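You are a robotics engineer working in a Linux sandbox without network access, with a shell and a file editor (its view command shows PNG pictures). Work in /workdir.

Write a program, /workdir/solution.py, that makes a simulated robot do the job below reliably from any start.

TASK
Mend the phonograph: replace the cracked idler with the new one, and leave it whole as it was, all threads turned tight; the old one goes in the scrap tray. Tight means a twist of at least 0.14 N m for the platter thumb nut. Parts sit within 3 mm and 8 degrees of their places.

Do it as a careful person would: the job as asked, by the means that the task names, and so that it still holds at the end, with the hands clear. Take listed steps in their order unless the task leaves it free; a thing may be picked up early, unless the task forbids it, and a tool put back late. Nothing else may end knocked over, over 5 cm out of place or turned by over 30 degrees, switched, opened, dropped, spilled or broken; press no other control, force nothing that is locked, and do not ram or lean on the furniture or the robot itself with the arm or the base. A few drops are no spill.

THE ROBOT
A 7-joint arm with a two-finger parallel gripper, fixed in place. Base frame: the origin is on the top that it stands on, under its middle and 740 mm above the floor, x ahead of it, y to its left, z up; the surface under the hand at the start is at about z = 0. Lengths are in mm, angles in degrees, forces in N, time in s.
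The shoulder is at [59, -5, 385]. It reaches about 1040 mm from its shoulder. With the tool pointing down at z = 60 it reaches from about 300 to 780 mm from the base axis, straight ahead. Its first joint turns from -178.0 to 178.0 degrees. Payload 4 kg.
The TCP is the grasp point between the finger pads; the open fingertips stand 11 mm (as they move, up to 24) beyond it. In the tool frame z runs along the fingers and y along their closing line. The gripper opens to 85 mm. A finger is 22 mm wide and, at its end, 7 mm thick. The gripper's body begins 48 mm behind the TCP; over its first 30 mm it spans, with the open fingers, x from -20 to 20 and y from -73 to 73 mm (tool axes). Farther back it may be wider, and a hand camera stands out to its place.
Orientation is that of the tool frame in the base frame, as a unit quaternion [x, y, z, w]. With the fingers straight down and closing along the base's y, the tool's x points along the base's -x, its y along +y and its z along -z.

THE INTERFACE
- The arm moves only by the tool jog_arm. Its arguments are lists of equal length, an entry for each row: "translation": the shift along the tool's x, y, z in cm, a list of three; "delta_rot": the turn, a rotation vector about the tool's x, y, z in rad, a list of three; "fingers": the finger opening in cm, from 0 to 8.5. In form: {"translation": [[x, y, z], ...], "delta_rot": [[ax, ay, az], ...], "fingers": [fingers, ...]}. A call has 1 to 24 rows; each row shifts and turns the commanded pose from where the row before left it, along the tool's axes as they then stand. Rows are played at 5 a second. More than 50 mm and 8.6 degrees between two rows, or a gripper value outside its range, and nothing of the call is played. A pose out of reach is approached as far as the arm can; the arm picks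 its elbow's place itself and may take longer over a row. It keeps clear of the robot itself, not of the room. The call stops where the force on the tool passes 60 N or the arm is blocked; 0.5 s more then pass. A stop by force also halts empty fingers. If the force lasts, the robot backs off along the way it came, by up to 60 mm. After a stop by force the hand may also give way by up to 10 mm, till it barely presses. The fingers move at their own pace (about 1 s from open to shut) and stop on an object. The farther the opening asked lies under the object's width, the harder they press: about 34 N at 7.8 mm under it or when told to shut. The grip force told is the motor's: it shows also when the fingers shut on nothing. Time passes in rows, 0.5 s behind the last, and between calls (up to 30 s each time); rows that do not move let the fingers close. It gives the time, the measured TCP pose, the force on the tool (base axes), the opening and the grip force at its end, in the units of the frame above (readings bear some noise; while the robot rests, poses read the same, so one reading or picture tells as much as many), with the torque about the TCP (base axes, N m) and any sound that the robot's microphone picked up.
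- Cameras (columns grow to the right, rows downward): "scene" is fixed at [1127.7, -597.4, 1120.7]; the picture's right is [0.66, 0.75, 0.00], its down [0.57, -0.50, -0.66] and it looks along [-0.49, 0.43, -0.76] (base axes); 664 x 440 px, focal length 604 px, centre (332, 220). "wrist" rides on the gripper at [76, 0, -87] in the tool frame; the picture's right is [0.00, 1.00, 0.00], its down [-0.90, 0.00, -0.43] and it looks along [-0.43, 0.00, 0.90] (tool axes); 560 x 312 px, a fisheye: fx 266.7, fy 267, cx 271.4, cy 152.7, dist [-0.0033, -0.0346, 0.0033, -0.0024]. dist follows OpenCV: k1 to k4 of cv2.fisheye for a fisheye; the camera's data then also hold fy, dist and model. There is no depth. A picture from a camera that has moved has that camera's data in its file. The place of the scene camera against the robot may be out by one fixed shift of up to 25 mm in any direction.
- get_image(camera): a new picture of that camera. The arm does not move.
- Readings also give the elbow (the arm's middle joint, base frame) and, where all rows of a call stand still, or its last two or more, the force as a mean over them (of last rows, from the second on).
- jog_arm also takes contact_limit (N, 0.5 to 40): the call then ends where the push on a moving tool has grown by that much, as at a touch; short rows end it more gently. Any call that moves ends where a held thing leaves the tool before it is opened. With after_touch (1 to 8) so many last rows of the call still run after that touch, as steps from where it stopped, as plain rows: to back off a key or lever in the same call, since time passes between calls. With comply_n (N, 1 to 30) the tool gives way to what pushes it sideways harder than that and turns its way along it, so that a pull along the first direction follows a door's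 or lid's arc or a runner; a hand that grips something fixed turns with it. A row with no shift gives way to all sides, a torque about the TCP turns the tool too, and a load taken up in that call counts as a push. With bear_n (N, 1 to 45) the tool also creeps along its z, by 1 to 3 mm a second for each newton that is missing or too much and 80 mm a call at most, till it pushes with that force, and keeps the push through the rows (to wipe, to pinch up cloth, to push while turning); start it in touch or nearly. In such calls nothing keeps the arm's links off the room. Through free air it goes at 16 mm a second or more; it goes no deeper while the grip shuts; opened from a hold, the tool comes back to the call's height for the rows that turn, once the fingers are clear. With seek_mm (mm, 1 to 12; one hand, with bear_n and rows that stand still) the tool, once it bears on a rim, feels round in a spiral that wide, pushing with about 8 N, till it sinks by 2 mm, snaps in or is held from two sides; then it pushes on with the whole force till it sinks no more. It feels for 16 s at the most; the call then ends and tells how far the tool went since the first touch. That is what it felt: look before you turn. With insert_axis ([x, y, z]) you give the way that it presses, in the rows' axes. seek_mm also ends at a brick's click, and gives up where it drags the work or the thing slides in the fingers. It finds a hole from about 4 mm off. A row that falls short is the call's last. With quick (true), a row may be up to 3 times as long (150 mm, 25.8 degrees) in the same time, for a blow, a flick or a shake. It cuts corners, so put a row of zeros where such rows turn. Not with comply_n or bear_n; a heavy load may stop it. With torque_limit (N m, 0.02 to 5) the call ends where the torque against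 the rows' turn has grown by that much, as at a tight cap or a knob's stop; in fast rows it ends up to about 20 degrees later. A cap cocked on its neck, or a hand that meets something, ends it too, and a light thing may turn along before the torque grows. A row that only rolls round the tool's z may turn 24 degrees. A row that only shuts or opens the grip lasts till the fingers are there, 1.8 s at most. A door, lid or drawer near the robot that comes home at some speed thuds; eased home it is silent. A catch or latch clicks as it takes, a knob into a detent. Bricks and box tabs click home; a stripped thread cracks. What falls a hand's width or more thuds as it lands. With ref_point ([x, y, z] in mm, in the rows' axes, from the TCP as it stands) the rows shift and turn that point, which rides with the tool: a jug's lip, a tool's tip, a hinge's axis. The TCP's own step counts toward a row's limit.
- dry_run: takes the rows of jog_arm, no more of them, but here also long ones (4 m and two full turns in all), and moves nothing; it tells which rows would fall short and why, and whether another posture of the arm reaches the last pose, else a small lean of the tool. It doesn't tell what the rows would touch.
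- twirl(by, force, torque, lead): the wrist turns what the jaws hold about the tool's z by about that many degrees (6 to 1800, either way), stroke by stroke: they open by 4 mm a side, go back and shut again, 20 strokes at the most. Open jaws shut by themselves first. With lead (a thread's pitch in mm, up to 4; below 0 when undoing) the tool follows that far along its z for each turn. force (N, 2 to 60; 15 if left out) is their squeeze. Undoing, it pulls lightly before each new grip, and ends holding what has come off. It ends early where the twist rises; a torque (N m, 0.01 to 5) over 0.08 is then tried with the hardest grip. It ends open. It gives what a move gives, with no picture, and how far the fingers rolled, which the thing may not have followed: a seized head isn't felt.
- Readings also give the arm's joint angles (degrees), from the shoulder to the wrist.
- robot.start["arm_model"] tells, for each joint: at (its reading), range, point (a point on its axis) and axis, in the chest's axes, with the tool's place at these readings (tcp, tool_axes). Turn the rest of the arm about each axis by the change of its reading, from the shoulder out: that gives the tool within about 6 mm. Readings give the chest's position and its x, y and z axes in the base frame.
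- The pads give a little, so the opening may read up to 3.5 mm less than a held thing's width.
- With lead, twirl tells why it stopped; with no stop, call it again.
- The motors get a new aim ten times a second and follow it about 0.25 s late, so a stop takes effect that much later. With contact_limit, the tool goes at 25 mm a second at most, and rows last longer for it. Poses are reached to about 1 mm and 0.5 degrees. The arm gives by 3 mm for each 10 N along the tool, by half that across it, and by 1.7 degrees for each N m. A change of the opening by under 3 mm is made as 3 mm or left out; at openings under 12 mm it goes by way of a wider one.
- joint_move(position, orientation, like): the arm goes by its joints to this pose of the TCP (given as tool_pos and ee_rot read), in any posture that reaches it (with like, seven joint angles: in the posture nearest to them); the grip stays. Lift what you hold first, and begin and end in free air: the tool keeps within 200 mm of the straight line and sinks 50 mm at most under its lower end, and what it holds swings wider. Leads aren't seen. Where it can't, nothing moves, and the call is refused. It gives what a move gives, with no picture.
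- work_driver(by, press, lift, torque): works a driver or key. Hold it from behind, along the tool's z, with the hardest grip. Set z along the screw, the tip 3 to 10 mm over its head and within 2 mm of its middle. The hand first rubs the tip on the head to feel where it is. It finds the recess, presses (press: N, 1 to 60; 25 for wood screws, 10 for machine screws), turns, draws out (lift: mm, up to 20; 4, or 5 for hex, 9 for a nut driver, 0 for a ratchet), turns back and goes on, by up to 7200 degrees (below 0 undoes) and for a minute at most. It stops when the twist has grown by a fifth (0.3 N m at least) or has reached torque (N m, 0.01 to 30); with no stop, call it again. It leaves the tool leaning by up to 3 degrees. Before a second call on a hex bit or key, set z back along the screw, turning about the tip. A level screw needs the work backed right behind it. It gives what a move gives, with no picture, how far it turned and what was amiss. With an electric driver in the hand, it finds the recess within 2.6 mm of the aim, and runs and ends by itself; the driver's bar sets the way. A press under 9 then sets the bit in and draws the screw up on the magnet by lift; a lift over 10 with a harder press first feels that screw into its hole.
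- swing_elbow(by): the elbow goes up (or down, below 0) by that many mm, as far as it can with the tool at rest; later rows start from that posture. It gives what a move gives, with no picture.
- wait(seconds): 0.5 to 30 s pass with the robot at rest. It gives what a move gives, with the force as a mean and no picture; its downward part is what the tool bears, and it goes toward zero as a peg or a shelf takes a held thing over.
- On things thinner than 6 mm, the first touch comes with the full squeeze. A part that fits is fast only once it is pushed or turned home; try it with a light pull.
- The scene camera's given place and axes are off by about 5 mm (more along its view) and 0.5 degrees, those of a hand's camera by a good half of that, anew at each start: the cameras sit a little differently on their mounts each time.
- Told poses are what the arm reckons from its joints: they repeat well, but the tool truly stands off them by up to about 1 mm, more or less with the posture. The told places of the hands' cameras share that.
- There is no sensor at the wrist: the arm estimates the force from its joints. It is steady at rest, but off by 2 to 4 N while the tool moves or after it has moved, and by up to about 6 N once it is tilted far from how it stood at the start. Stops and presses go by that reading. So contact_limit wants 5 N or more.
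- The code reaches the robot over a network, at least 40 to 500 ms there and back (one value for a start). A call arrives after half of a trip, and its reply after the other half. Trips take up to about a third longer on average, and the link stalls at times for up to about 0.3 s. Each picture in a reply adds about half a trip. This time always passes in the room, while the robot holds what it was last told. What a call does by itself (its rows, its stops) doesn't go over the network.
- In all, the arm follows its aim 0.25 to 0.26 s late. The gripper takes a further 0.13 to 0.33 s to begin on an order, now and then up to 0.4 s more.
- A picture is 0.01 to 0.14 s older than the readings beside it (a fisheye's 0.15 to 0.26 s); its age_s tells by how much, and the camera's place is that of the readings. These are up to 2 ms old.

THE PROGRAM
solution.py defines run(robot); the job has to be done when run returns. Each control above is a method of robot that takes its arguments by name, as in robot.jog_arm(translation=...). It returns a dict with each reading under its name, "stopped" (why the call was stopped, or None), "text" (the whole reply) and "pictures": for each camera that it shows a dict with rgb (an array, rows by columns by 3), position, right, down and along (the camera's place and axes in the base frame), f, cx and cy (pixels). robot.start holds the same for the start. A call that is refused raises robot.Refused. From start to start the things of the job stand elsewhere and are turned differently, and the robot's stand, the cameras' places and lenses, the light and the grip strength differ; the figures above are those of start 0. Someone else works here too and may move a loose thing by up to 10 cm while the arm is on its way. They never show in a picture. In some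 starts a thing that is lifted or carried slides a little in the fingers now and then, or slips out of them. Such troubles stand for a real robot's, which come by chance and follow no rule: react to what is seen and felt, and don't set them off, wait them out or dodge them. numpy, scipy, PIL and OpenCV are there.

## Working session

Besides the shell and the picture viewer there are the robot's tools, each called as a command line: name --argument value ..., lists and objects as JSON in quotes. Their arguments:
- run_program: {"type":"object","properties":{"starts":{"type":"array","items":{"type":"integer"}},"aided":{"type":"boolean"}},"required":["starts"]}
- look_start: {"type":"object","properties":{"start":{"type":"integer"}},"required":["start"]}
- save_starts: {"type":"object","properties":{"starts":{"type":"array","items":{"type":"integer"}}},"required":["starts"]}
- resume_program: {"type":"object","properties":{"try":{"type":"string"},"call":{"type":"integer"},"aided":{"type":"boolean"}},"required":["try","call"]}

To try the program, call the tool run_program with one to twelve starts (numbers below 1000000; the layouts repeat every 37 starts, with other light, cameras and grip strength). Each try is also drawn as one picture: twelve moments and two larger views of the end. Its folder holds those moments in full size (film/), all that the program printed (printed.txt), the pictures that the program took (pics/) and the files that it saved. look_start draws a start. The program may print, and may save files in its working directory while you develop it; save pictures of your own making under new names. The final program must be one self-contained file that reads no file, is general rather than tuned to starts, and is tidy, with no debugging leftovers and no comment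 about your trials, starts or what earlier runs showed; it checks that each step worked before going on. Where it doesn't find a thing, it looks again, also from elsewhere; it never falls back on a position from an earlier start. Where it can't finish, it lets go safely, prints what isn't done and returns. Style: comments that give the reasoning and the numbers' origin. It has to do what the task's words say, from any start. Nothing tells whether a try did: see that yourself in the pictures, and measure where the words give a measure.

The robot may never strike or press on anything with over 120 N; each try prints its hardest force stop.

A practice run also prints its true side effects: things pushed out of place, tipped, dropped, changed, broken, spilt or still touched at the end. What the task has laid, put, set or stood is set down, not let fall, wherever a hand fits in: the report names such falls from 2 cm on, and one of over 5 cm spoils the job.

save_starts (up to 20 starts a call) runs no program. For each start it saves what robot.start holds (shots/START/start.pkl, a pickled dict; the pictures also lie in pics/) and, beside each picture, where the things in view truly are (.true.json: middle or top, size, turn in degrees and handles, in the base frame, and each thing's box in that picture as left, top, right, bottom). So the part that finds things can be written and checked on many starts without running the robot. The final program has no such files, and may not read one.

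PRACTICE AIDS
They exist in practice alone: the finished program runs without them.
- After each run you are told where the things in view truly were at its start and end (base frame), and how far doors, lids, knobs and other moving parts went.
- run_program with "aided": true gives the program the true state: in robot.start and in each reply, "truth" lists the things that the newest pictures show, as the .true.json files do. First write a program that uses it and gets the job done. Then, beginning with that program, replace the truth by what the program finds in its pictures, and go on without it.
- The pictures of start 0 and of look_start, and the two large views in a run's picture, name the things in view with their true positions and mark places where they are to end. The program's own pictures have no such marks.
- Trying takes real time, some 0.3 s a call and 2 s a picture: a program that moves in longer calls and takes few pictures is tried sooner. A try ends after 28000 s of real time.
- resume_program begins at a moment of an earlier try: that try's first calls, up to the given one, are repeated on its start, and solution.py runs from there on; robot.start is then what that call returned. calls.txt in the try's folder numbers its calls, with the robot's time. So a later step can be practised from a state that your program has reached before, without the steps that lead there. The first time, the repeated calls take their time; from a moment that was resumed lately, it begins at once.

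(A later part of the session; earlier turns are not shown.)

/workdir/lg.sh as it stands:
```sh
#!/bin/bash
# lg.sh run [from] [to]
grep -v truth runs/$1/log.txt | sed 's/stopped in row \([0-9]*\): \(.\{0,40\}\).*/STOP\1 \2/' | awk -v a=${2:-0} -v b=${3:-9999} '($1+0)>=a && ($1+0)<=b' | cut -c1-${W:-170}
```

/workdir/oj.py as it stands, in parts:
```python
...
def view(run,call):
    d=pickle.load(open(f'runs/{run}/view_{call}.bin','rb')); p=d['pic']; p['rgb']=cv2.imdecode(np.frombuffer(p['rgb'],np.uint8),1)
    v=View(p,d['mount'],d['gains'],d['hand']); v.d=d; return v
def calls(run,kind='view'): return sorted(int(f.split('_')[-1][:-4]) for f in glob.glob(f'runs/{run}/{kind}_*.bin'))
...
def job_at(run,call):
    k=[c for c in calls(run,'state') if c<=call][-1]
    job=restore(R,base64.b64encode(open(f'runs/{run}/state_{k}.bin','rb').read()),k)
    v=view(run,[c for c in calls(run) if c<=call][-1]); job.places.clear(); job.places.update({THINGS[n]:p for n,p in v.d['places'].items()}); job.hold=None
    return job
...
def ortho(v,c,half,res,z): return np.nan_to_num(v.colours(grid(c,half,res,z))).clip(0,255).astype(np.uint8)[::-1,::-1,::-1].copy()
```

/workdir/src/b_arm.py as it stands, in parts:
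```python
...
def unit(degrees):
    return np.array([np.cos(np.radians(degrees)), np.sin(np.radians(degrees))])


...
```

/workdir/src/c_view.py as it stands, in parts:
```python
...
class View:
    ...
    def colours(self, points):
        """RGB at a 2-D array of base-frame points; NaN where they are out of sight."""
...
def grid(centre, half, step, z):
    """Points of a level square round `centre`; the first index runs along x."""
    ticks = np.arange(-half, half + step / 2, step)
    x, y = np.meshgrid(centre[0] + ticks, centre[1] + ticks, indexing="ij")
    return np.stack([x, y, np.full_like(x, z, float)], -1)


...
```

run_program --starts '[12,14,15,16,18,19,22,23]' --aided true

```text
start 12: the program ran to its end; ended at 1276 s after 672 calls; force stops 0; side effects: none; picture: runs/036_start12/film.png
truly, at the start (base frame, mm): phonograph deck middle [491.0, 41.0, 61.0], turned 41.0 degrees; new idler middle [775.0, -35.0, 6.0], turned -7.0 degrees; phonograph platter middle [469.0, 22.0, 87.0], turned 41.0 degrees; platter thumb nut middle [469.0, 22.0, 120.0], turned 41.0 degrees; scrap tray top [756.0, 120.0, 4.0], turned -15.0 degrees
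truly, at the end (base frame, mm): phonograph deck middle [491.0, 41.0, 61.0], turned 41.0 degrees; phonograph platter middle [469.0, 22.0, 87.0], turned -8.0 degrees; platter thumb nut middle [469.0, 22.0, 120.0], turned 23.0 degrees; cracked idler middle [769.0, 116.0, 10.0], turned -39.0 degrees; scrap tray top [756.0, 120.0, 4.0], turned -15.0 degrees; phonograph leaflet middle [520.0, 350.0, 133.0], turned -7.0 degrees; scrap tray middle [756.0, 120.0, 11.0], turned -15.0 degrees
Trouble: a move fell short: DROPPED
Trouble: a move fell short: DROPPED
Trouble: a move fell short: DROPPED
Trouble: a move fell short: DROPPED
Trouble: a move fell short: DROPPED
Trouble: a move fell short: DROPPED
Trouble: a move fell short: DROPPED
Trouble: a move fell short: DROPPED
Trouble: a move fell short: DROPPED
Trouble: a move fell short: DROPPED
The phonograph is mended.

start 14: the program ran to its end; ended at 1021 s after 552 calls; force stops 0; side effects: none; picture: runs/036_start14/film.png
truly, at the start (base frame, mm): phonograph deck middle [314.0, 355.0, 61.0], turned 45.0 degrees; new idler middle [538.0, 393.0, 6.0], turned 73.0 degrees; phonograph platter middle [293.0, 334.0, 87.0], turned 45.0 degrees; platter thumb nut middle [293.0, 334.0, 120.0], turned 45.0 degrees; scrap tray top [528.0, 600.0, 4.0], turned 66.0 degrees; phonograph leaflet middle [91.0, 518.0, 133.0], turned 41.0 degrees
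truly, at the end (base frame, mm): phonograph deck middle [314.0, 355.0, 61.0], turned 45.0 degrees; phonograph platter middle [293.0, 333.0, 87.0], turned 5.0 degrees; platter thumb nut middle [293.0, 334.0, 120.0], turned 138.0 degrees; cracked idler middle [529.0, 601.0, 10.0], turned -49.0 degrees; scrap tray top [528.0, 600.0, 4.0], turned 66.0 degrees; phonograph leaflet middle [91.0, 518.0, 133.0], turned 41.0 degrees; scrap tray middle [528.0, 600.0, 11.0], turned 66.0 degrees
Trouble: a move fell short: DROPPED
Trouble: a move fell short: DROPPED
Trouble: a move fell short: DROPPED
Trouble: a move fell short: DROPPED
Trouble: a move fell short: DROPPED
Trouble: a move fell short: DROPPED
The phonograph is mended.

start 15: the program ran to its end; ended at 1106 s after 557 calls; force stops 2, the hardest at 60 N; side effects: none; picture: runs/036_start15/film.png
truly, at the start (base frame, mm): phonograph deck middle [394.0, 91.0, 61.0], turned 8.0 degrees; new idler middle [699.0, 393.0, 6.0], turned -122.0 degrees; phonograph platter middle [364.0, 87.0, 87.0], turned 8.0 degrees; platter thumb nut middle [364.0, 87.0, 120.0], turned 8.0 degrees; scrap tray top [545.0, 305.0, 4.0], turned 142.0 degrees; scrap tray middle [545.0, 305.0, 11.0], turned 142.0 degrees; phonograph leaflet middle [354.0, 509.0, 133.0], turned 36.0 degrees
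truly, at the end (base frame, mm): phonograph deck middle [394.0, 91.0, 61.0], turned 8.0 degrees; new idler middle [538.0, 285.0, 19.0], turned 138.0 degrees; phonograph platter middle [676.0, 516.0, 24.0], turned -77.0 degrees; idler cap middle [396.0, 266.0, 6.0], turned -174.0 degrees; platter thumb nut middle [374.0, -137.0, 9.0], turned -143.0 degrees; cracked idler middle [548.0, 308.0, 10.0], turned 179.0 degrees; scrap tray top [547.0, 307.0, 4.0], turned 142.0 degrees; phonograph leaflet middle [354.0, 509.0, 133.0], turned 36.0 degrees
Trouble: a move fell short: DROPPED
Trouble: a move fell short: DROPPED
Trouble: a move fell short: DROPPED
Trouble: a move fell short: DROPPED
Trouble: a move fell short: stopped in row 6: the force on the tool passed its limit at 60 N (the readings are from after the stop); the commanded pose is now the measured one
Trouble: a move fell short: out of reach
Trouble: a move fell short: out of reach
Trouble: a move fell short: out of reach
Trouble: a move fell short: out of reach
Trouble: a move fell short: stopped in row 6: the force on the tool passed its limit at 60 N (the readings are from after the stop); the commanded pose is now the measured one
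Trouble: a move fell short: out of reach
Not done: fit the new idler, fit the cap, fit the platter, start the thumb nut, tighten the thumb nut

start 16: the program ran to its end; ended at 999 s after 517 calls; force stops 0; side effects: none; picture: runs/036_start16/film.png
truly, at the start (base frame, mm): phonograph deck middle [411.0, -87.0, 61.0], turned 12.0 degrees; new idler middle [733.0, -63.0, 6.0], turned -115.0 degrees; phonograph platter middle [382.0, -94.0, 87.0], turned 12.0 degrees; platter thumb nut middle [382.0, -94.0, 120.0], turned 12.0 degrees; scrap tray top [704.0, 52.0, 4.0], turned -11.0 degrees
truly, at the end (base frame, mm): phonograph deck middle [411.0, -87.0, 61.0], turned 12.0 degrees; new idler middle [735.0, -60.0, 6.0], turned -113.0 degrees; phonograph platter middle [381.0, -93.0, 87.0], turned 12.0 degrees; platter thumb nut middle [715.0, -152.0, 9.0], turned -101.0 degrees; scrap tray top [704.0, 52.0, 4.0], turned -11.0 degrees; phonograph leaflet middle [474.0, 279.0, 133.0], turned -7.0 degrees; scrap tray middle [704.0, 52.0, 11.0], turned -11.0 degrees
Trouble: a move fell short: DROPPED
Trouble: the thumb nut does not come to stand upright
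Trouble: a move fell short: DROPPED
Trouble: the thumb nut does not come to stand upright
Trouble: there is no room for the platter
Trouble: there is no room for the platter
Trouble: there is no room for the platter
Trouble: there is no room for the platter
Trouble: there is no room for the platter
Trouble: there is no room for the platter
Trouble: there is no room for the platter
Trouble: there is no room for the platter
Trouble: there is no room for the platter
Not done: take off the platter, find the cracked idler, take off the cap, scrap the cracked idler, fit the new idler, fit the cap, fit the platter, start the thumb nut, tighten the thumb nut

start 18: the program ran to its end; ended at 1432 s after 700 calls; force stops 0; side effects: none; picture: runs/036_start18/film.png
truly, at the start (base frame, mm): phonograph deck middle [278.0, -282.0, 61.0], turned -80.0 degrees; new idler middle [386.0, -540.0, 6.0], turned 76.0 degrees; phonograph platter middle [273.0, -253.0, 87.0], turned -80.0 degrees; platter thumb nut middle [273.0, -253.0, 120.0], turned -80.0 degrees; scrap tray top [527.0, -574.0, 4.0], turned -152.0 degrees; phonograph leaflet middle [609.0, -215.0, 133.0], turned -44.0 degrees
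truly, at the end (base frame, mm): phonograph deck middle [278.0, -282.0, 61.0], turned -80.0 degrees; new idler middle [220.0, -229.0, 69.0], turned 138.0 degrees; phonograph platter middle [513.0, -397.0, 24.0], turned -74.0 degrees; idler cap middle [385.0, -473.0, 8.0], turned -83.0 degrees; platter thumb nut middle [329.0, -481.0, 9.0], turned -157.0 degrees; cracked idler middle [531.0, -575.0, 10.0], turned -134.0 degrees; scrap tray top [527.0, -574.0, 4.0], turned -152.0 degrees; scrap tray middle [527.0, -574.0, 11.0], turned -152.0 degrees; phonograph leaflet middle [635.0, -231.0, 133.0], turned -35.0 degrees
Trouble: a move fell short: DROPPED
Trouble: a move fell short: DROPPED
Trouble: a move fell short: DROPPED
Trouble: a move fell short: DROPPED
Trouble: a move fell short: DROPPED
Trouble: a move fell short: stopped in row 2: the arm was blocked (forearm on something outside); the commanded pose is now the measured one
Trouble: a move fell short: DROPPED
Trouble: the cap does not come to stand upright
Trouble: the cap does not come to stand upright
Trouble: the cap does not come to stand upright
Trouble: the cap does not come to stand upright
Trouble: a move fell short: DROPPED
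Trouble: the cap does not come to stand upright
Trouble: the cap does not come to stand upright
Not done: fit the cap, fit the platter, start the thumb nut, tighten the thumb nut

start 19: the program ran to its end; ended at 1060 s after 541 calls; force stops 0; side effects: none; picture: runs/036_start19/film.png
truly, at the start (base frame, mm): phonograph deck middle [385.0, 160.0, 61.0], turned -2.0 degrees; new idler middle [594.0, 343.0, 6.0], turned 85.0 degrees; phonograph platter middle [355.0, 161.0, 87.0], turned -2.0 degrees; platter thumb nut middle [355.0, 161.0, 120.0], turned -2.0 degrees; scrap tray top [677.0, 471.0, 4.0], turned 37.0 degrees; phonograph leaflet middle [289.0, 521.0, 133.0], turned 40.0 degrees
truly, at the end (base frame, mm): phonograph deck middle [385.0, 160.0, 61.0], turned -2.0 degrees; new idler middle [431.0, 291.0, 23.0], turned 6.0 degrees; phonograph platter middle [457.0, 382.0, 24.0], turned 44.0 degrees; idler cap middle [397.0, 291.0, 6.0], turned -159.0 degrees; platter thumb nut middle [600.0, 251.0, 9.0], turned -71.0 degrees; cracked idler middle [680.0, 472.0, 10.0], turned 55.0 degrees; scrap tray top [677.0, 472.0, 4.0], turned 37.0 degrees; phonograph leaflet middle [289.0, 521.0, 133.0], turned 40.0 degrees
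Trouble: a move fell short: DROPPED
Trouble: a move fell short: DROPPED
Trouble: a move fell short: DROPPED
Trouble: a move fell short: DROPPED
Trouble: a move fell short: out of reach
Trouble: a move fell short: out of reach
Trouble: a move fell short: out of reach
Trouble: a move fell short: out of reach
Trouble: a move fell short: out of reach
Trouble: a move fell short: out of reach
Trouble: a move fell short: out of reach
Not done: fit the new idler, fit the cap, fit the platter, start the thumb nut, tighten the thumb nut

start 22: the program ran to its end; ended at 655 s after 333 calls; force stops 0; side effects: none; picture: runs/036_start22/film.png
truly, at the start (base frame, mm): phonograph deck middle [487.0, 1.0, 61.0], turned 30.0 degrees; new idler middle [708.0, -86.0, 6.0], turned -33.0 degrees; phonograph platter middle [461.0, -14.0, 87.0], turned 30.0 degrees; platter thumb nut middle [461.0, -14.0, 120.0], turned 30.0 degrees; scrap tray top [860.0, -100.0, 4.0], turned -12.0 degrees; phonograph leaflet middle [654.0, 304.0, 133.0], turned 3.0 degrees
truly, at the end (base frame, mm): phonograph deck middle [487.0, 1.0, 61.0], turned 30.0 degrees; new idler middle [708.0, -86.0, 6.0], turned -33.0 degrees; phonograph platter middle [460.0, -14.0, 87.0], turned 7.0 degrees; platter thumb nut middle [567.0, 24.0, 67.0], turned 178.0 degrees; scrap tray top [860.0, -100.0, 4.0], turned -12.0 degrees; phonograph leaflet middle [654.0, 304.0, 133.0], turned 3.0 degrees; scrap tray middle [860.0, -100.0, 11.0], turned -12.0 degrees
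Trouble: a move fell short: DROPPED
Trouble: the thumb nut slipped out of the fingers
Trouble: the thumb nut slipped out of the fingers
Trouble: the thumb nut slipped out of the fingers
Trouble: the thumb nut slipped out of the fingers
Trouble: the thumb nut slipped out of the fingers
Trouble: the thumb nut slipped out of the fingers
Trouble: the thumb nut slipped out of the fingers
Not done: take off the thumb nut, take off the platter, find the cracked idler, take off the cap, scrap the cracked idler, fit the new idler, fit the cap, fit the platter, start the thumb nut, tighten the thumb nut

start 23: the program ran to its end; ended at 377 s after 190 calls; force stops 0; side effects: none; picture: runs/036_start23/film.png
truly, at the start (base frame, mm): phonograph deck middle [363.0, 285.0, 61.0], turned 64.0 degrees; new idler middle [439.0, 541.0, 6.0], turned 44.0 degrees; phonograph platter middle [350.0, 258.0, 87.0], turned 64.0 degrees; platter thumb nut middle [350.0, 258.0, 120.0], turned 64.0 degrees; scrap tray top [600.0, 539.0, 4.0], turned 59.0 degrees
truly, at the end (base frame, mm): phonograph deck middle [363.0, 285.0, 61.0], turned 64.0 degrees; new idler middle [439.0, 541.0, 6.0], turned 44.0 degrees; phonograph platter middle [205.0, 263.0, 58.0], turned 50.0 degrees; idler cap middle [379.0, 207.0, 81.0], turned 64.0 degrees; platter thumb nut middle [474.0, 459.0, 9.0], turned 10.0 degrees; cracked idler middle [379.0, 207.0, 69.0], turned 64.0 degrees; scrap tray top [600.0, 539.0, 4.0], turned 59.0 degrees; phonograph leaflet middle [197.0, 574.0, 133.0], turned 39.0 degrees; scrap tray middle [600.0, 539.0, 11.0], turned 59.0 degrees
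Trouble: a move fell short: DROPPED
Trouble: the platter slipped out of the fingers
Trouble: a move fell short: out of reach
Trouble: the seat of the platter cannot be made out
Trouble: the seat of the platter cannot be made out
Trouble: the seat of the platter cannot be made out
Trouble: the seat of the platter cannot be made out
Trouble: the seat of the platter cannot be made out
Not done: take off the platter, find the cracked idler, take off the cap, scrap the cracked idler, fit the new idler, fit the cap, fit the platter, start the thumb nut, tighten the thumb nut
```

```bash
cd /workdir; for s in 15 19; do echo "== $s"; n=$(grep -n DROPPED runs/036_start$s/log.txt | grep -v TROUBLE | tail -1 | cut -d: -f2 | awk '{print $1}'); W=200 ./lg.sh 036_start$s $n $((n+70)) | grep -v "marks\|best"; done
```

```text
== 15
264 DROPPED new idler [519.4, 279.5, 109.3]
264 TROUBLE a move fell short: DROPPED
264 == trouble t= 537.2
302 found new idler 1 [-0.95, 419.3, 0.0] [0.0, 0.0, 1.0]
305 STOPPED jog_arm STOP6 the force on the tool passed its limit a
305 TROUBLE a move fell short: STOP6 the force on the tool passed its limit a
305 == trouble t= 616.1
== 19
249 DROPPED new idler [421.5, 257.0, 127.5]
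249 TROUBLE a move fell short: DROPPED
249 == trouble t= 497.6
287 found new idler 1 [58.93, 211.83, 0.0] [0.0, 0.0, 1.0]
290 TROUBLE a move fell short: out of reach
290 == trouble t= 574.4
```

```bash
cd /workdir && W=200 ./lg.sh 036_start16 90 330 | grep -v "marks\|best\|stroke" | head -60; echo; W=200 ./lg.sh 036_start22 90 200 | grep -v "best\|stroke" | head -30
```

```text
 97 DROPPED thumb nut [384.7, 101.4, 81.1]
 97 TROUBLE a move fell short: DROPPED
 97 == trouble t= 197.6
113 found thumb nut 7.53 [385.5, 138.75, 0.0] [0.0, 0.0, 1.0]
119 salvage thumb nut [385.5, 138.75, 0.0] [0.0, 0.0, 1.0] -135.0 -4 -4.0 short 0.44 28.1
121 turning place [670.0, -155.0, 0.0] -90.0 30.0
124 lower thumb nut [671.48, -155.04, 0.09] [-0.4, 0.6, 0.8] 28.1 STOP13 the force on the tool changed by as much
136 probe 5.99 [671.25, -155.5, 0.0] 28.1
138 hole 1.39
142 tip over [-0.16, -0.1, -0.54] 28.1 [20.6, 89.0, 50.1, 44.8, -10.0, 70.4, -107.6]
145 tipped [0.22, 0.5, 0.99] 28.1 [-21.6, 72.6, 11.5, 57.0, -38.5, 62.2, -56.5]
158 probe 6.65 [676.0, -140.25, 0.0] 27.8
160 hole 1.39
164 tip over [-0.31, 0.05, -0.44] 27.8 [21.1, 89.8, 50.9, 41.8, -11.0, 73.1, -108.4]
167 tipped [0.37, -0.15, 1.99] 27.8 [-20.4, 72.1, 11.1, 58.0, -38.7, 61.0, -57.9]
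180 probe 6.54 [679.0, -126.75, 0.0] 28.1
182 hole 1.12
186 tip over [0.09, -0.15, 0.56] 28.1 [21.1, 89.8, 49.3, 39.8, -9.6, 74.9, -109.7]
189 tipped [-0.33, 0.35, 1.39] 28.1 [-19.1, 71.7, 11.0, 59.1, -39.1, 59.9, -58.3]
202 probe 6.63 [682.0, -111.5, 0.0] 27.8
204 hole 1.31
208 tip over [0.19, -0.2, 0.26] 27.8 [21.1, 90.3, 47.9, 36.7, -8.2, 77.5, -111.4]
211 tipped [0.07, -0.0, 1.29] 27.8 [-18.5, 71.3, 9.2, 60.1, -38.1, 58.3, -59.2]
224 probe 6.59 [686.75, -96.25, 0.0] 28.1
226 hole 1.33
230 tip over [-0.06, 0.05, 0.56] 28.1 [21.0, 90.7, 46.0, 33.6, -6.5, 79.8, -113.1]
233 tipped [1.02, -0.55, 2.09] 28.1 [-17.5, 71.3, 8.3, 59.7, -37.2, 58.1, -61.3]
246 probe 6.55 [691.5, -81.0, 0.0] 28.1
248 hole 1.26
252 tip over [-0.01, -1.1, -0.24] 28.1 [20.3, 91.9, 44.0, 28.7, -4.6, 83.4, -114.6]
255 tipped [0.07, -0.2, 1.29] 28.1 [-17.7, 70.8, 4.3, 60.8, -33.5, 55.1, -64.2]
257 TROUBLE the thumb nut does not come to stand upright
257 == trouble t= 516.7
273 found thumb nut 6.17 [697.5, -68.25, 0.0] [0.0, 0.0, 1.0]
278 salvage thumb nut [697.5, -68.25, 0.0] [0.0, 0.0, 1.0] 0.0 0 0.0 short -0.2 27.8
280 turning place [705.0, -150.0, 0.0] -90.0 30.0
282 DROPPED thumb nut [705.0, -150.1, 50.9]
282 TROUBLE a move fell short: DROPPED
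282 == trouble t= 559.7
298 found thumb nut 5.09 [701.0, -136.5, 0.0] [0.0, 0.0, 1.0]
303 salvage thumb nut [701.0, -136.5, 0.0] [0.0, 0.0, 1.0] 0.0 0 0.0 short -1.2 28.1
305 turning place [705.0, -150.0, 0.0] -90.0 30.0
307 lower thumb nut [705.01, -150.23, -1.2] [0.7, 0.1, 2.7] 28.1 STOP13 the force on the tool changed by as much
319 probe 5.8 [704.5, -152.25, 0.0] 28.1
321 hole 1.07
325 tip over [0.17, 0.0, 0.26] 28.1 [15.4, 92.0, 47.2, 29.8, -6.2, 78.4, -109.0]
328 tipped [0.22, 0.21, 2.09] 28.1 [-21.5, 76.7, 10.2, 45.7, -35.7, 67.2, -62.0]

 97 DROPPED thumb nut [597.1, 38.3, 161.8]
 97 TROUBLE a move fell short: DROPPED
 97 == trouble t= 216.0
113 marks thumb nut 0.64 [900.75, -156.5, 0.0] 0.35 [349.5, 15.0, 58.0] 0.17 [444.0, -93.5, 95.0] 0.0 [227.0, -328.0, 111.0]
124 marks thumb nut 0.76 [919.75, -80.55, 0.0] 1.83 [562.75, 19.2, 58.0] 1.19 [552.25, 12.2, 95.0] 0.01 [459.5, -12.3, 111.0]
124 found thumb nut 1.83 [562.75, 19.2, 58.0] [0.0, 0.0, 1.0]
130 salvage thumb nut [562.75, 19.2, 58.0] [0.0, 0.0, 1.0] 30.0 30 30.0 short 37.77 0.0
130 TROUBLE the thumb nut slipped out of the fingers
130 == trouble t= 275.7
146 marks thumb nut 0.53 [803.5, -58.75, 0.0] 0.33 [352.0, 14.75, 58.0] 0.35 [551.5, 16.5, 95.0] 0.0 [177.0, -358.0, 111.0]
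157 marks thumb nut 0.75 [904.0, -152.3, 0.0] 1.65 [562.75, 19.2, 58.0] 1.23 [552.25, 12.2, 95.0] 0.02 [457.75, -14.05, 111.0]
157 found thumb nut 1.65 [562.75, 19.2, 58.0] [0.0, 0.0, 1.0]
163 salvage thumb nut [562.75, 19.2, 58.0] [0.0, 0.0, 1.0] 30.0 30 30.0 short 39.24 0.0
163 TROUBLE the thumb nut slipped out of the fingers
163 == trouble t= 337.8
179 marks thumb nut 0.45 [803.5, -60.5, 0.0] 0.31 [353.75, 16.5, 58.0] 0.27 [551.5, 16.5, 95.0] 0.0 [448.25, -36.0, 111.0]
190 marks thumb nut 0.76 [918.0, -85.8, 0.0] 1.52 [562.75, 19.2, 58.0] 1.25 [552.25, 12.2, 95.0] 0.0 [-160.0, -631.8, 111.0]
190 found thumb nut 1.52 [562.75, 19.2, 58.0] [0.0, 0.0, 1.0]
196 salvage thumb nut [562.75, 19.2, 58.0] [0.0, 0.0, 1.0] 30.0 30 30.0 short 38.76 0.0
196 TROUBLE the thumb nut slipped out of the fingers
196 == trouble t= 400.8
```

```bash
cd /workdir && for f in runs/*/trace.txt; do d=$(dirname $f); if ! grep -q "DROPPED\|LANDED\|STATE" $d/log.txt; then grep -H "left the tool" $f | cut -c1-110; grep -H "TROUBLE.*slipped out" $d/log.txt; fi; done; ls runs | wc -l; grep -L "DROPPED\|LANDED\|STATE" runs/*/log.txt | xargs grep -l "twist held" | wc -l
```

```text
runs/022_start11/trace.txt:120 jog_arm t=238.1 p=[345.0, -10.9, 175.5] j=[6.7, 22.5, 11.6, 134.5, -10.9, 23.9,
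runs/022_start12/trace.txt:98 jog_arm t=204.8 p=[396.6, 71.2, 175.9] j=[-2.8, 28.7, -19.2, 123.4, 17.8, 30.5, 
runs/022_start4/trace.txt:168 jog_arm t=355.2 p=[574.5, -21.6, 165.0] j=[11.7, 44.7, 23.7, 91.0, -21.8, 49.2, 
runs/022_start5/trace.txt:165 jog_arm t=359.2 p=[426.0, 27.6, 173.9] j=[14.9, 29.3, 15.1, 120.4, -14.8, 31.9, 
runs/029_start38/trace.txt:109 jog_arm t=272.9 p=[451.4, 164.3, 174.6] j=[8.3, 35.9, -20.9, 108.6, 19.7, 38.8,
runs/029_start38/log.txt:111 TROUBLE the platter slipped out of the fingers
141
19
```

```bash
cd /workdir && W=200 ./lg.sh 036_start23 125 192 | grep -v "best\|stroke" | head -30; echo;  W=200 ./lg.sh 036_start18 330 560 | grep -v "best\|stroke\|marks" | head -50
```

```text
127 fallen platter [204.48, 263.95, 66.71] [-0.43, 0.06, 0.9] 0.81 24
127 found platter 2 [218.24, 261.94, 37.89] [-0.43, 0.06, 0.9]
132 salvage platter [218.24, 261.94, 37.89] [-0.43, 0.06, 0.9] -60.0 0 25.59 short 27.49 0.0
132 TROUBLE the platter slipped out of the fingers
132 == trouble t= 309.4
135 TROUBLE a move fell short: out of reach
135 == trouble t= 312.8
145 TROUBLE the seat of the platter cannot be made out
145 == trouble t= 327.0
155 TROUBLE the seat of the platter cannot be made out
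155 == trouble t= 337.8
165 TROUBLE the seat of the platter cannot be made out
165 == trouble t= 348.5
175 TROUBLE the seat of the platter cannot be made out
175 == trouble t= 359.6
185 TROUBLE the seat of the platter cannot be made out
185 == trouble t= 370.8

333 salvage new idler [396.75, -32.75, 0.0] [0.0, 0.0, 1.0] 105.0 -4 -4.0 short -0.6 43.7
335 turning place [400.0, -30.0, 0.0] 90.0 -30.0
337 lower new idler [400.28, -29.75, -0.81] [0.3, -2.3, 3.4] 43.7 STOP13 the force on the tool changed by as much
349 probe 4.49 [400.5, -26.75, 0.0] 43.7
351 idler height [400.56, -26.28, 0.61] [0.02, 0.01, 1.0]
354 measure new idler [400.44, -27.23, 0.0] 0.99 last [400.5, -26.75, 0.0] tcp [400.2, -27.1, 79.8] [-2.8, 41.9, 2.5, 127.1, -7.7, 11.1, 112.4]
356 grip new idler [400.9, -27.1, 24.7] 43.7 [-0.1, -1.9, 4.5] 39.2
361 in hand 0.06 0 8
361 == fit new idler t= 726.5
363 lower new idler [219.2, -228.44, 62.8] [-1.4, -2.2, 2.8] 43.3 STOP11 the force on the tool changed by as much
367 measure new idler [219.44, -228.67, 63.0] 1.0 last [219.73, -228.87, 63.0] tcp [219.7, -229.1, 142.4] [-11.5, 42.4, 63.8, 138.5, -66.3, 41.5, -68.5]
367 == fit the cap t= 735.4
370 measure cap [99.52, -339.65, 0.0] 0.97 last [99.36, -339.52, 0.0] tcp [99.3, -339.5, 81.9] [-44.3, 56.8, 58.3, 128.2, -77.1, 46.7, -60.6]
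372 grip cap [99.4, -339.3, 25.9] 15.9 [-0.8, -0.5, 2.4] 39.2
376 DROPPED cap [103.5, -332.2, 103.0]
376 TROUBLE a move fell short: DROPPED
376 == trouble t= 750.2
392 found cap 4.76 [89.5, -303.0, 0.0] [0.0, 0.0, 1.0]
397 salvage cap [89.5, -303.0, 0.0] [0.0, 0.0, 1.0] 30.0 0 0.0 short -0.2 15.9
399 turning place [385.0, -470.0, 0.0] -120.0 -10.0
402 lower cap [385.06, -470.9, -0.2] [-1.7, -1.8, 2.0] 15.9 STOP13 the force on the tool changed by as much
414 probe 6.65 [385.0, -470.0, 0.0] 15.9
416 hole 0.97
416 TROUBLE the cap does not come to stand upright
416 == trouble t= 836.0
432 found cap 4.29 [386.0, -469.0, 0.0] [0.0, 0.0, 1.0]
438 salvage cap [386.0, -469.0, 0.0] [0.0, 0.0, 1.0] -45.0 0 0.0 short -0.6 15.9
440 turning place [385.0, -470.0, 0.0] -120.0 -10.0
442 lower cap [385.85, -470.7, -0.8] [-1.1, -1.2, 2.2] 15.9 STOP12 the force on the tool changed by as much
454 probe 5.49 [385.0, -470.0, 0.0] 15.9
456 hole 0.87
456 TROUBLE the cap does not come to stand upright
456 == trouble t= 921.0
472 found cap 5.54 [384.5, -470.5, 0.0] [0.0, 0.0, 1.0]
477 salvage cap [384.5, -470.5, 0.0] [0.0, 0.0, 1.0] 15.0 0 0.0 short -0.4 15.9
479 turning place [385.0, -470.0, 0.0] -120.0 -10.0
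481 lower cap [385.75, -470.4, -0.5] [-1.3, -1.7, 3.1] 15.9 STOP13 the force on the tool changed by as much
493 probe 6.05 [385.0, -470.0, 0.0] 15.9
495 hole 0.94
495 TROUBLE the cap does not come to stand upright
495 == trouble t= 1003.9
511 found cap 6.03 [386.0, -470.5, 0.0] [0.0, 0.0, 1.0]
517 salvage cap [386.0, -470.5, 0.0] [0.0, 0.0, 1.0] -45.0 0 0.0 short -1.4 15.5
519 turning place [385.0, -470.0, 0.0] -120.0 -10.0
521 lower cap [385.21, -470.56, -1.3] [0.3, -1.1, 0.5] 15.5 STOP13 the force on the tool changed by as much
533 probe 5.64 [385.0, -470.0, 0.0] 15.5
535 hole 0.94
535 TROUBLE the cap does not come to stand upright
535 == trouble t= 1089.0
551 found cap 6.51 [386.0, -470.5, 0.0] [0.0, 0.0, 1.0]
```

```bash
cd /workdir && grep -E "^(12[89]|13[0-5]) " runs/036_start23/trace.txt | cut -c1-330; grep -E "^(12[89]|13[0-5]) " runs/036_start23/calls.txt | cut -c1-200; for s in 11 12 4 5; do n=$(grep "left the tool" runs/022_start$s/trace.txt | awk '{print $1}'); W=150 ./lg.sh 022_start$s $((n-6)) $((n+1)) | head -4; done
```

```text
128 jog_arm t=297.1 p=[255.3, 280.2, 230.1] j=[65.8, 19.6, 13.7, 121.1, -7.0, 40.1, -136.4] e=[124.2, 128.1, 780.8] f=[2.0, -0.8, 0.0] m=[0.12, 0.39, -0.07] w=54.5 g=0.1 
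129 jog_arm t=302.1 p=[169.8, 263.0, 138.5] j=[102.5, 34.8, 10.2, 140.4, 69.0, 21.1, -163.2] e=[13.0, 236.0, 730.0] f=[-0.6, 0.7, -0.1] m=[0.07, -0.14, 0.06] w=54.5 g=0.1 
131 jog_arm t=307.4 p=[181.8, 262.8, 114.3] j=[114.7, 43.0, 30.7, 141.5, 78.7, 5.3, -170.8] e=[-55.0, 265.1, 691.0] f=[-0.8, 0.1, 1.2] m=[0.13, 0.01, -0.07] w=54.5 g=0.0 
132 jog_arm t=309.4 p=[181.8, 262.8, 114.2] j=[114.7, 43.0, 30.7, 141.5, 78.7, 5.2, -170.9] e=[-55.0, 264.9, 690.1] f=[-0.6, 0.2, 1.2] m=[0.09, 0.04, -0.06] w=0.0 g=24.6 
134 jog_arm t=311.6 p=[181.8, 262.8, 114.2] j=[114.7, 43.0, 30.7, 141.5, 78.7, 5.2, -170.9] e=[-55.0, 264.9, 690.1] f=[-0.7, 0.2, 1.4] m=[0.1, 0.03, -0.07] w=16.0 g=0.0 
135 jog_arm t=312.8 p=[181.4, 263.6, 132.8] j=[107.7, 36.9, 20.8, 140.9, 69.7, 14.1, -161.1] e=[-11.9, 243.9, 720.0] f=[1.7, 1.2, -0.8] m=[0.01, 0.21, 0.08] w=16.0 g=0.0 
128 297.1 s jog_arm
129 302.1 s jog_arm
130 302.4 s get_image
131 307.4 s jog_arm
132 309.4 s jog_arm
133 309.8 s get_image
134 311.6 s jog_arm
135 312.8 s jog_arm
116 measure deck [345.06, -11.31, 0.0] 0.96 last [344.96, -11.33, 0.0] tcp [345.4, -11.1, 175.2] [6.9, 22.6, 11.8, 134.5, -11.1, 23.8, 11.9]
118 grip platter [345.3, -11.1, 119.6] 37.6 [0.4, -0.3, 0.6] 30.6
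120 STOPPED jog_arm STOP12 the held thing left the tool; the comman
120 TROUBLE a move fell short: STOP12 the held thing left the tool; the comman
 94 stroke [469.5, 21.6, 143.3] [-1.5, -1.5, 2.1] -0.02 28.1 38.5 197.5
 98 STOPPED jog_arm STOP6 the held thing left the tool; the comman
 98 TROUBLE a move fell short: STOP6 the held thing left the tool; the comman
 98 == trouble t= 204.8
165 in hand [2.5, 0.16, 0.01] 0.94
165 TROUBLE the new idler slid in the fingers
165 == trouble t= 349.4
168 HEARD jog_arm heard: thud STOP16 the held 
160 measure new idler [592.37, 222.1, 0.0] 0.99 last [591.5, 223.6, 0.0] tcp [591.3, 223.1, 79.0] [20.3, 57.7, -4.5, 77.3, 5.6, 45.4, -3.8]
162 grip new idler [592.2, 222.1, 24.5] 43.9 [0.2, 0.2, -0.6] 39.0
165 HEARD jog_arm heard: thud STOP20 the held 
165 STOPPED jog_arm STOP20 the held thing left the tool; the comman
```

View /workdir/runs/036_start23/film.png

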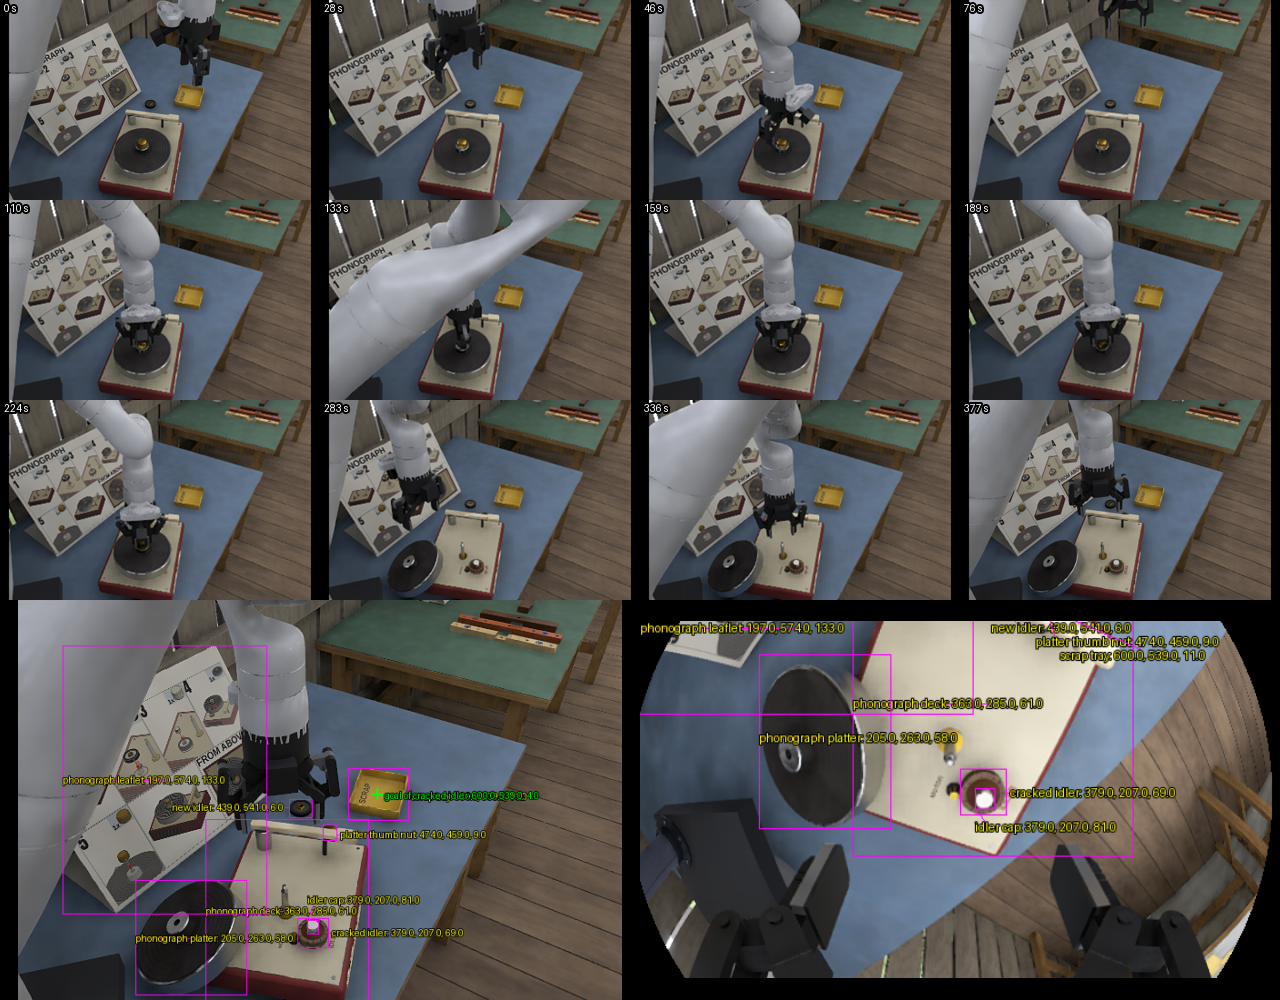

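```bash
cd /workdir && cat plot.py | head -20; cat > lk1.py <<'EOF'
from oj import *
ims=[]
for r,k,c in (('036_start15',280,(538,285,19)),('036_start19',265,(431,291,23)),('036_start22',113,(567,24,67))):
    ks=[j for j in calls(r) if k-10<=j<=k+1][-5:]
    print(r,ks,[view(r,j).position.round() for j in ks])
    for j in ks: ims.append(ortho(view(r,j),np.array(c,float),90,0.75,c[2]))
rows=[np.hstack(ims[i:i+5]) for i in range(0,15,5)]
cv2.imwrite('v/lk1.png',np.vstack(rows))
EOF
python lk1.py; grep -n "blocked" runs/036_start18/trace.txt | cut -c1-200; W=200 ./lg.sh 036_start18 255 330 | grep -v "best\|stroke\|marks" | head -30
```

```text
import numpy as np, cv2
COL=[(0,0,220),(0,150,0),(220,0,0),(0,150,200),(180,0,180),(150,150,0),(0,0,0),(120,120,120),(60,60,160)]
def panel(series,xl,yl,title='',W=480,H=180):
    im=np.full((H,W,3),255,np.uint8)
    f=lambda x,y:(int((x-xl[0])/(xl[1]-xl[0])*W),int(H-(y-yl[0])/(yl[1]-yl[0])*H))
    cv2.line(im,f(xl[0],0),f(xl[1],0),(190,190,190)); cv2.line(im,f(0,yl[0]),f(0,yl[1]),(190,190,190))
    for k,(X,Y) in enumerate(series):
        for x,y in zip(X,Y):
            if np.isfinite(y): cv2.circle(im,f(x,np.clip(y,*yl)),2,COL[k%9],-1)
    cv2.putText(im,str(title),(4,14),0,0.45,(0,0,0)); cv2.rectangle(im,(0,0),(W-1,H-1),(0,0,0)); return im
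def grid(ps,cols,out):
    h=max(p.shape[0] for p in ps); w=max(p.shape[1] for p in ps)
    M=np.zeros((h*((len(ps)+cols-1)//cols),w*cols,3),np.uint8)
    for k,p in enumerate(ps): M[k//cols*h:k//cols*h+p.shape[0],k%cols*w:k%cols*w+p.shape[1]]=p
    cv2.imwrite(out,M)
036_start15 [272, 274, 276, 278, 280] [array([492., 213., 313.]), array([576., 232., 314.]), array([584., 318., 313.]), array([504., 351., 313.]), array([447., 286., 313.])]
036_start19 [257, 259, 261, 263, 265] [array([396., 185., 314.]), array([479., 211., 315.]), array([482., 297., 314.]), array([399., 326., 315.]), array([346., 258., 314.])]
036_start22 [105, 107, 109, 111, 113] [array([531.,  79., 319.]), array([613., 112., 319.]), array([669.,  44., 319.]), array([623., -30., 319.]), array([537.,  -8., 320.])]
236:312 jog_arm t=627.9 p=[401.9, -26.7, 125.4] j=[36.0, 48.8, 60.4, 127.6, -65.7, 45.8, -35.3] e=[323.6, 180.9, 658.0] f=[-0.3, -2.1, 0.6] m=[0.33, -0.02, -0.05] w=60.3 g=0.1 stopped in row 2: the ar
260 salvage new idler [253.75, -335.0, 58.0] [0.0, 0.0, 1.0] -15.0 20 20.0 short 0.01 44.0
262 turning place [400.0, -30.0, 0.0] 90.0 -30.0
265 DROPPED new idler [355.8, -67.8, 80.6]
265 TROUBLE a move fell short: DROPPED
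265 == trouble t= 533.5
292 found new idler 2.83 [348.6, -94.65, 0.0] [0.0, 0.0, 1.0]
298 salvage new idler [348.6, -94.65, 0.0] [0.0, 0.0, 1.0] 120.0 -8 -8.0 short 0.07 44.0
300 turning place [400.0, -30.0, 0.0] 90.0 -30.0
302 lower new idler [399.68, -29.85, 0.28] [-0.7, -0.9, 3.2] 44.0 STOP12 the force on the tool changed by as much
312 STOPPED jog_arm STOP2 the arm was blocked (forearm on somethin
312 TROUBLE a move fell short: STOP2 the arm was blocked (forearm on somethin
312 == trouble t= 627.9
328 found new idler 2.11 [396.75, -32.75, 0.0] [0.0, 0.0, 1.0]
```

View /workdir/v/lk1.png

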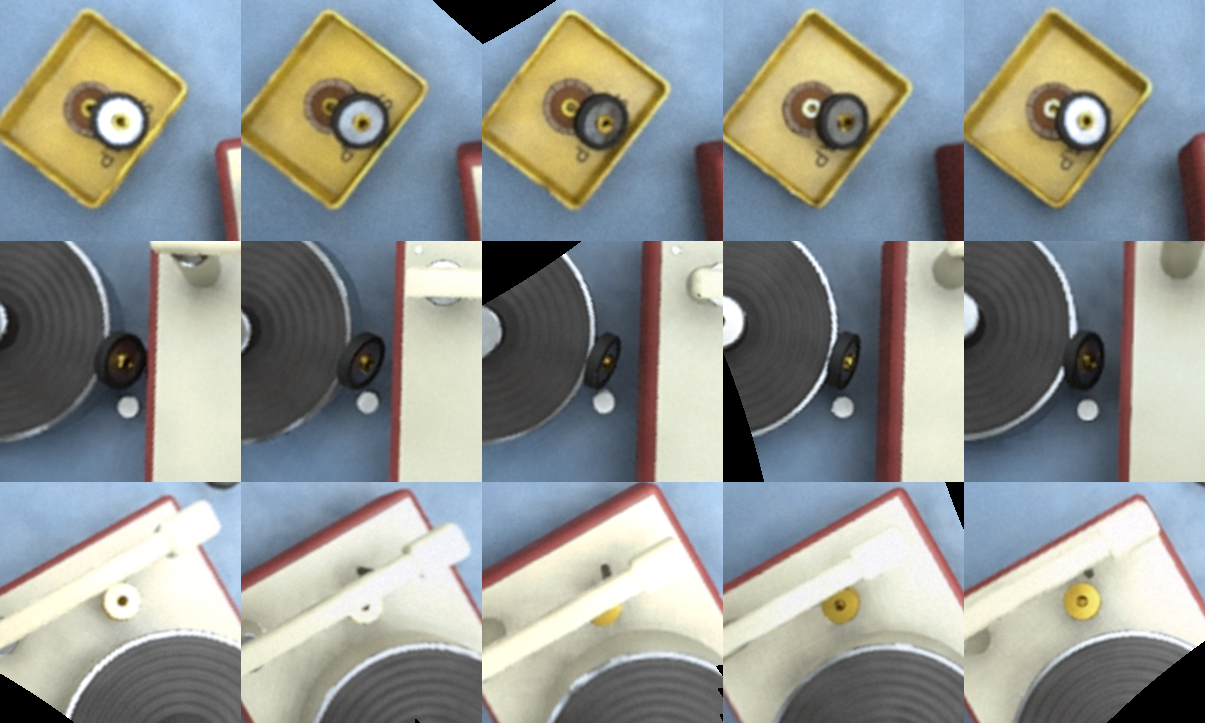

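```bash
cd /workdir && cat > lk2.py <<'EOF'
from oj import *
ims=[]
r='036_start22'; job=job_at(r,113); yaw=30.0; sp=np.array([460.6,-14.0])
print(job.room.yaw, job.spindle)
ks=[105,107,109,111,113]
for z in (58,90,115,121):
    g=grid((125,0),110,0.5,z)[140:300]; P=g.copy(); P[...,:2]=job.spindle+g[...,:1]*unit(yaw)+g[...,1:2]*unit(yaw+90)
    row=[]
    for j in (105,109,113):
        im=np.nan_to_num(view(r,j).colours(P)).clip(0,255).astype(np.uint8)[::-1,::-1,::-1].copy()
        for x in range(90,165,10): y=int(159-(x-85)*2); cv2.line(im,(0,y),(12,y),(0,0,255)); cv2.putText(im,str(x),(14,y+3),0,0.3,(0,0,255))
        for yy in range(-100,101,20): c=int(440-(yy+110)*2); cv2.line(im,(c,150),(c,159),(0,0,255)); cv2.putText(im,str(yy),(c-8,148),0,0.3,(0,0,255))
        row.append(im)
    ims.append(np.hstack(row))
cv2.imwrite('v/lk2.png',np.vstack(ims))
EOF
python lk2.py
```

```text
30 [460.35135613 -13.84232202]
```

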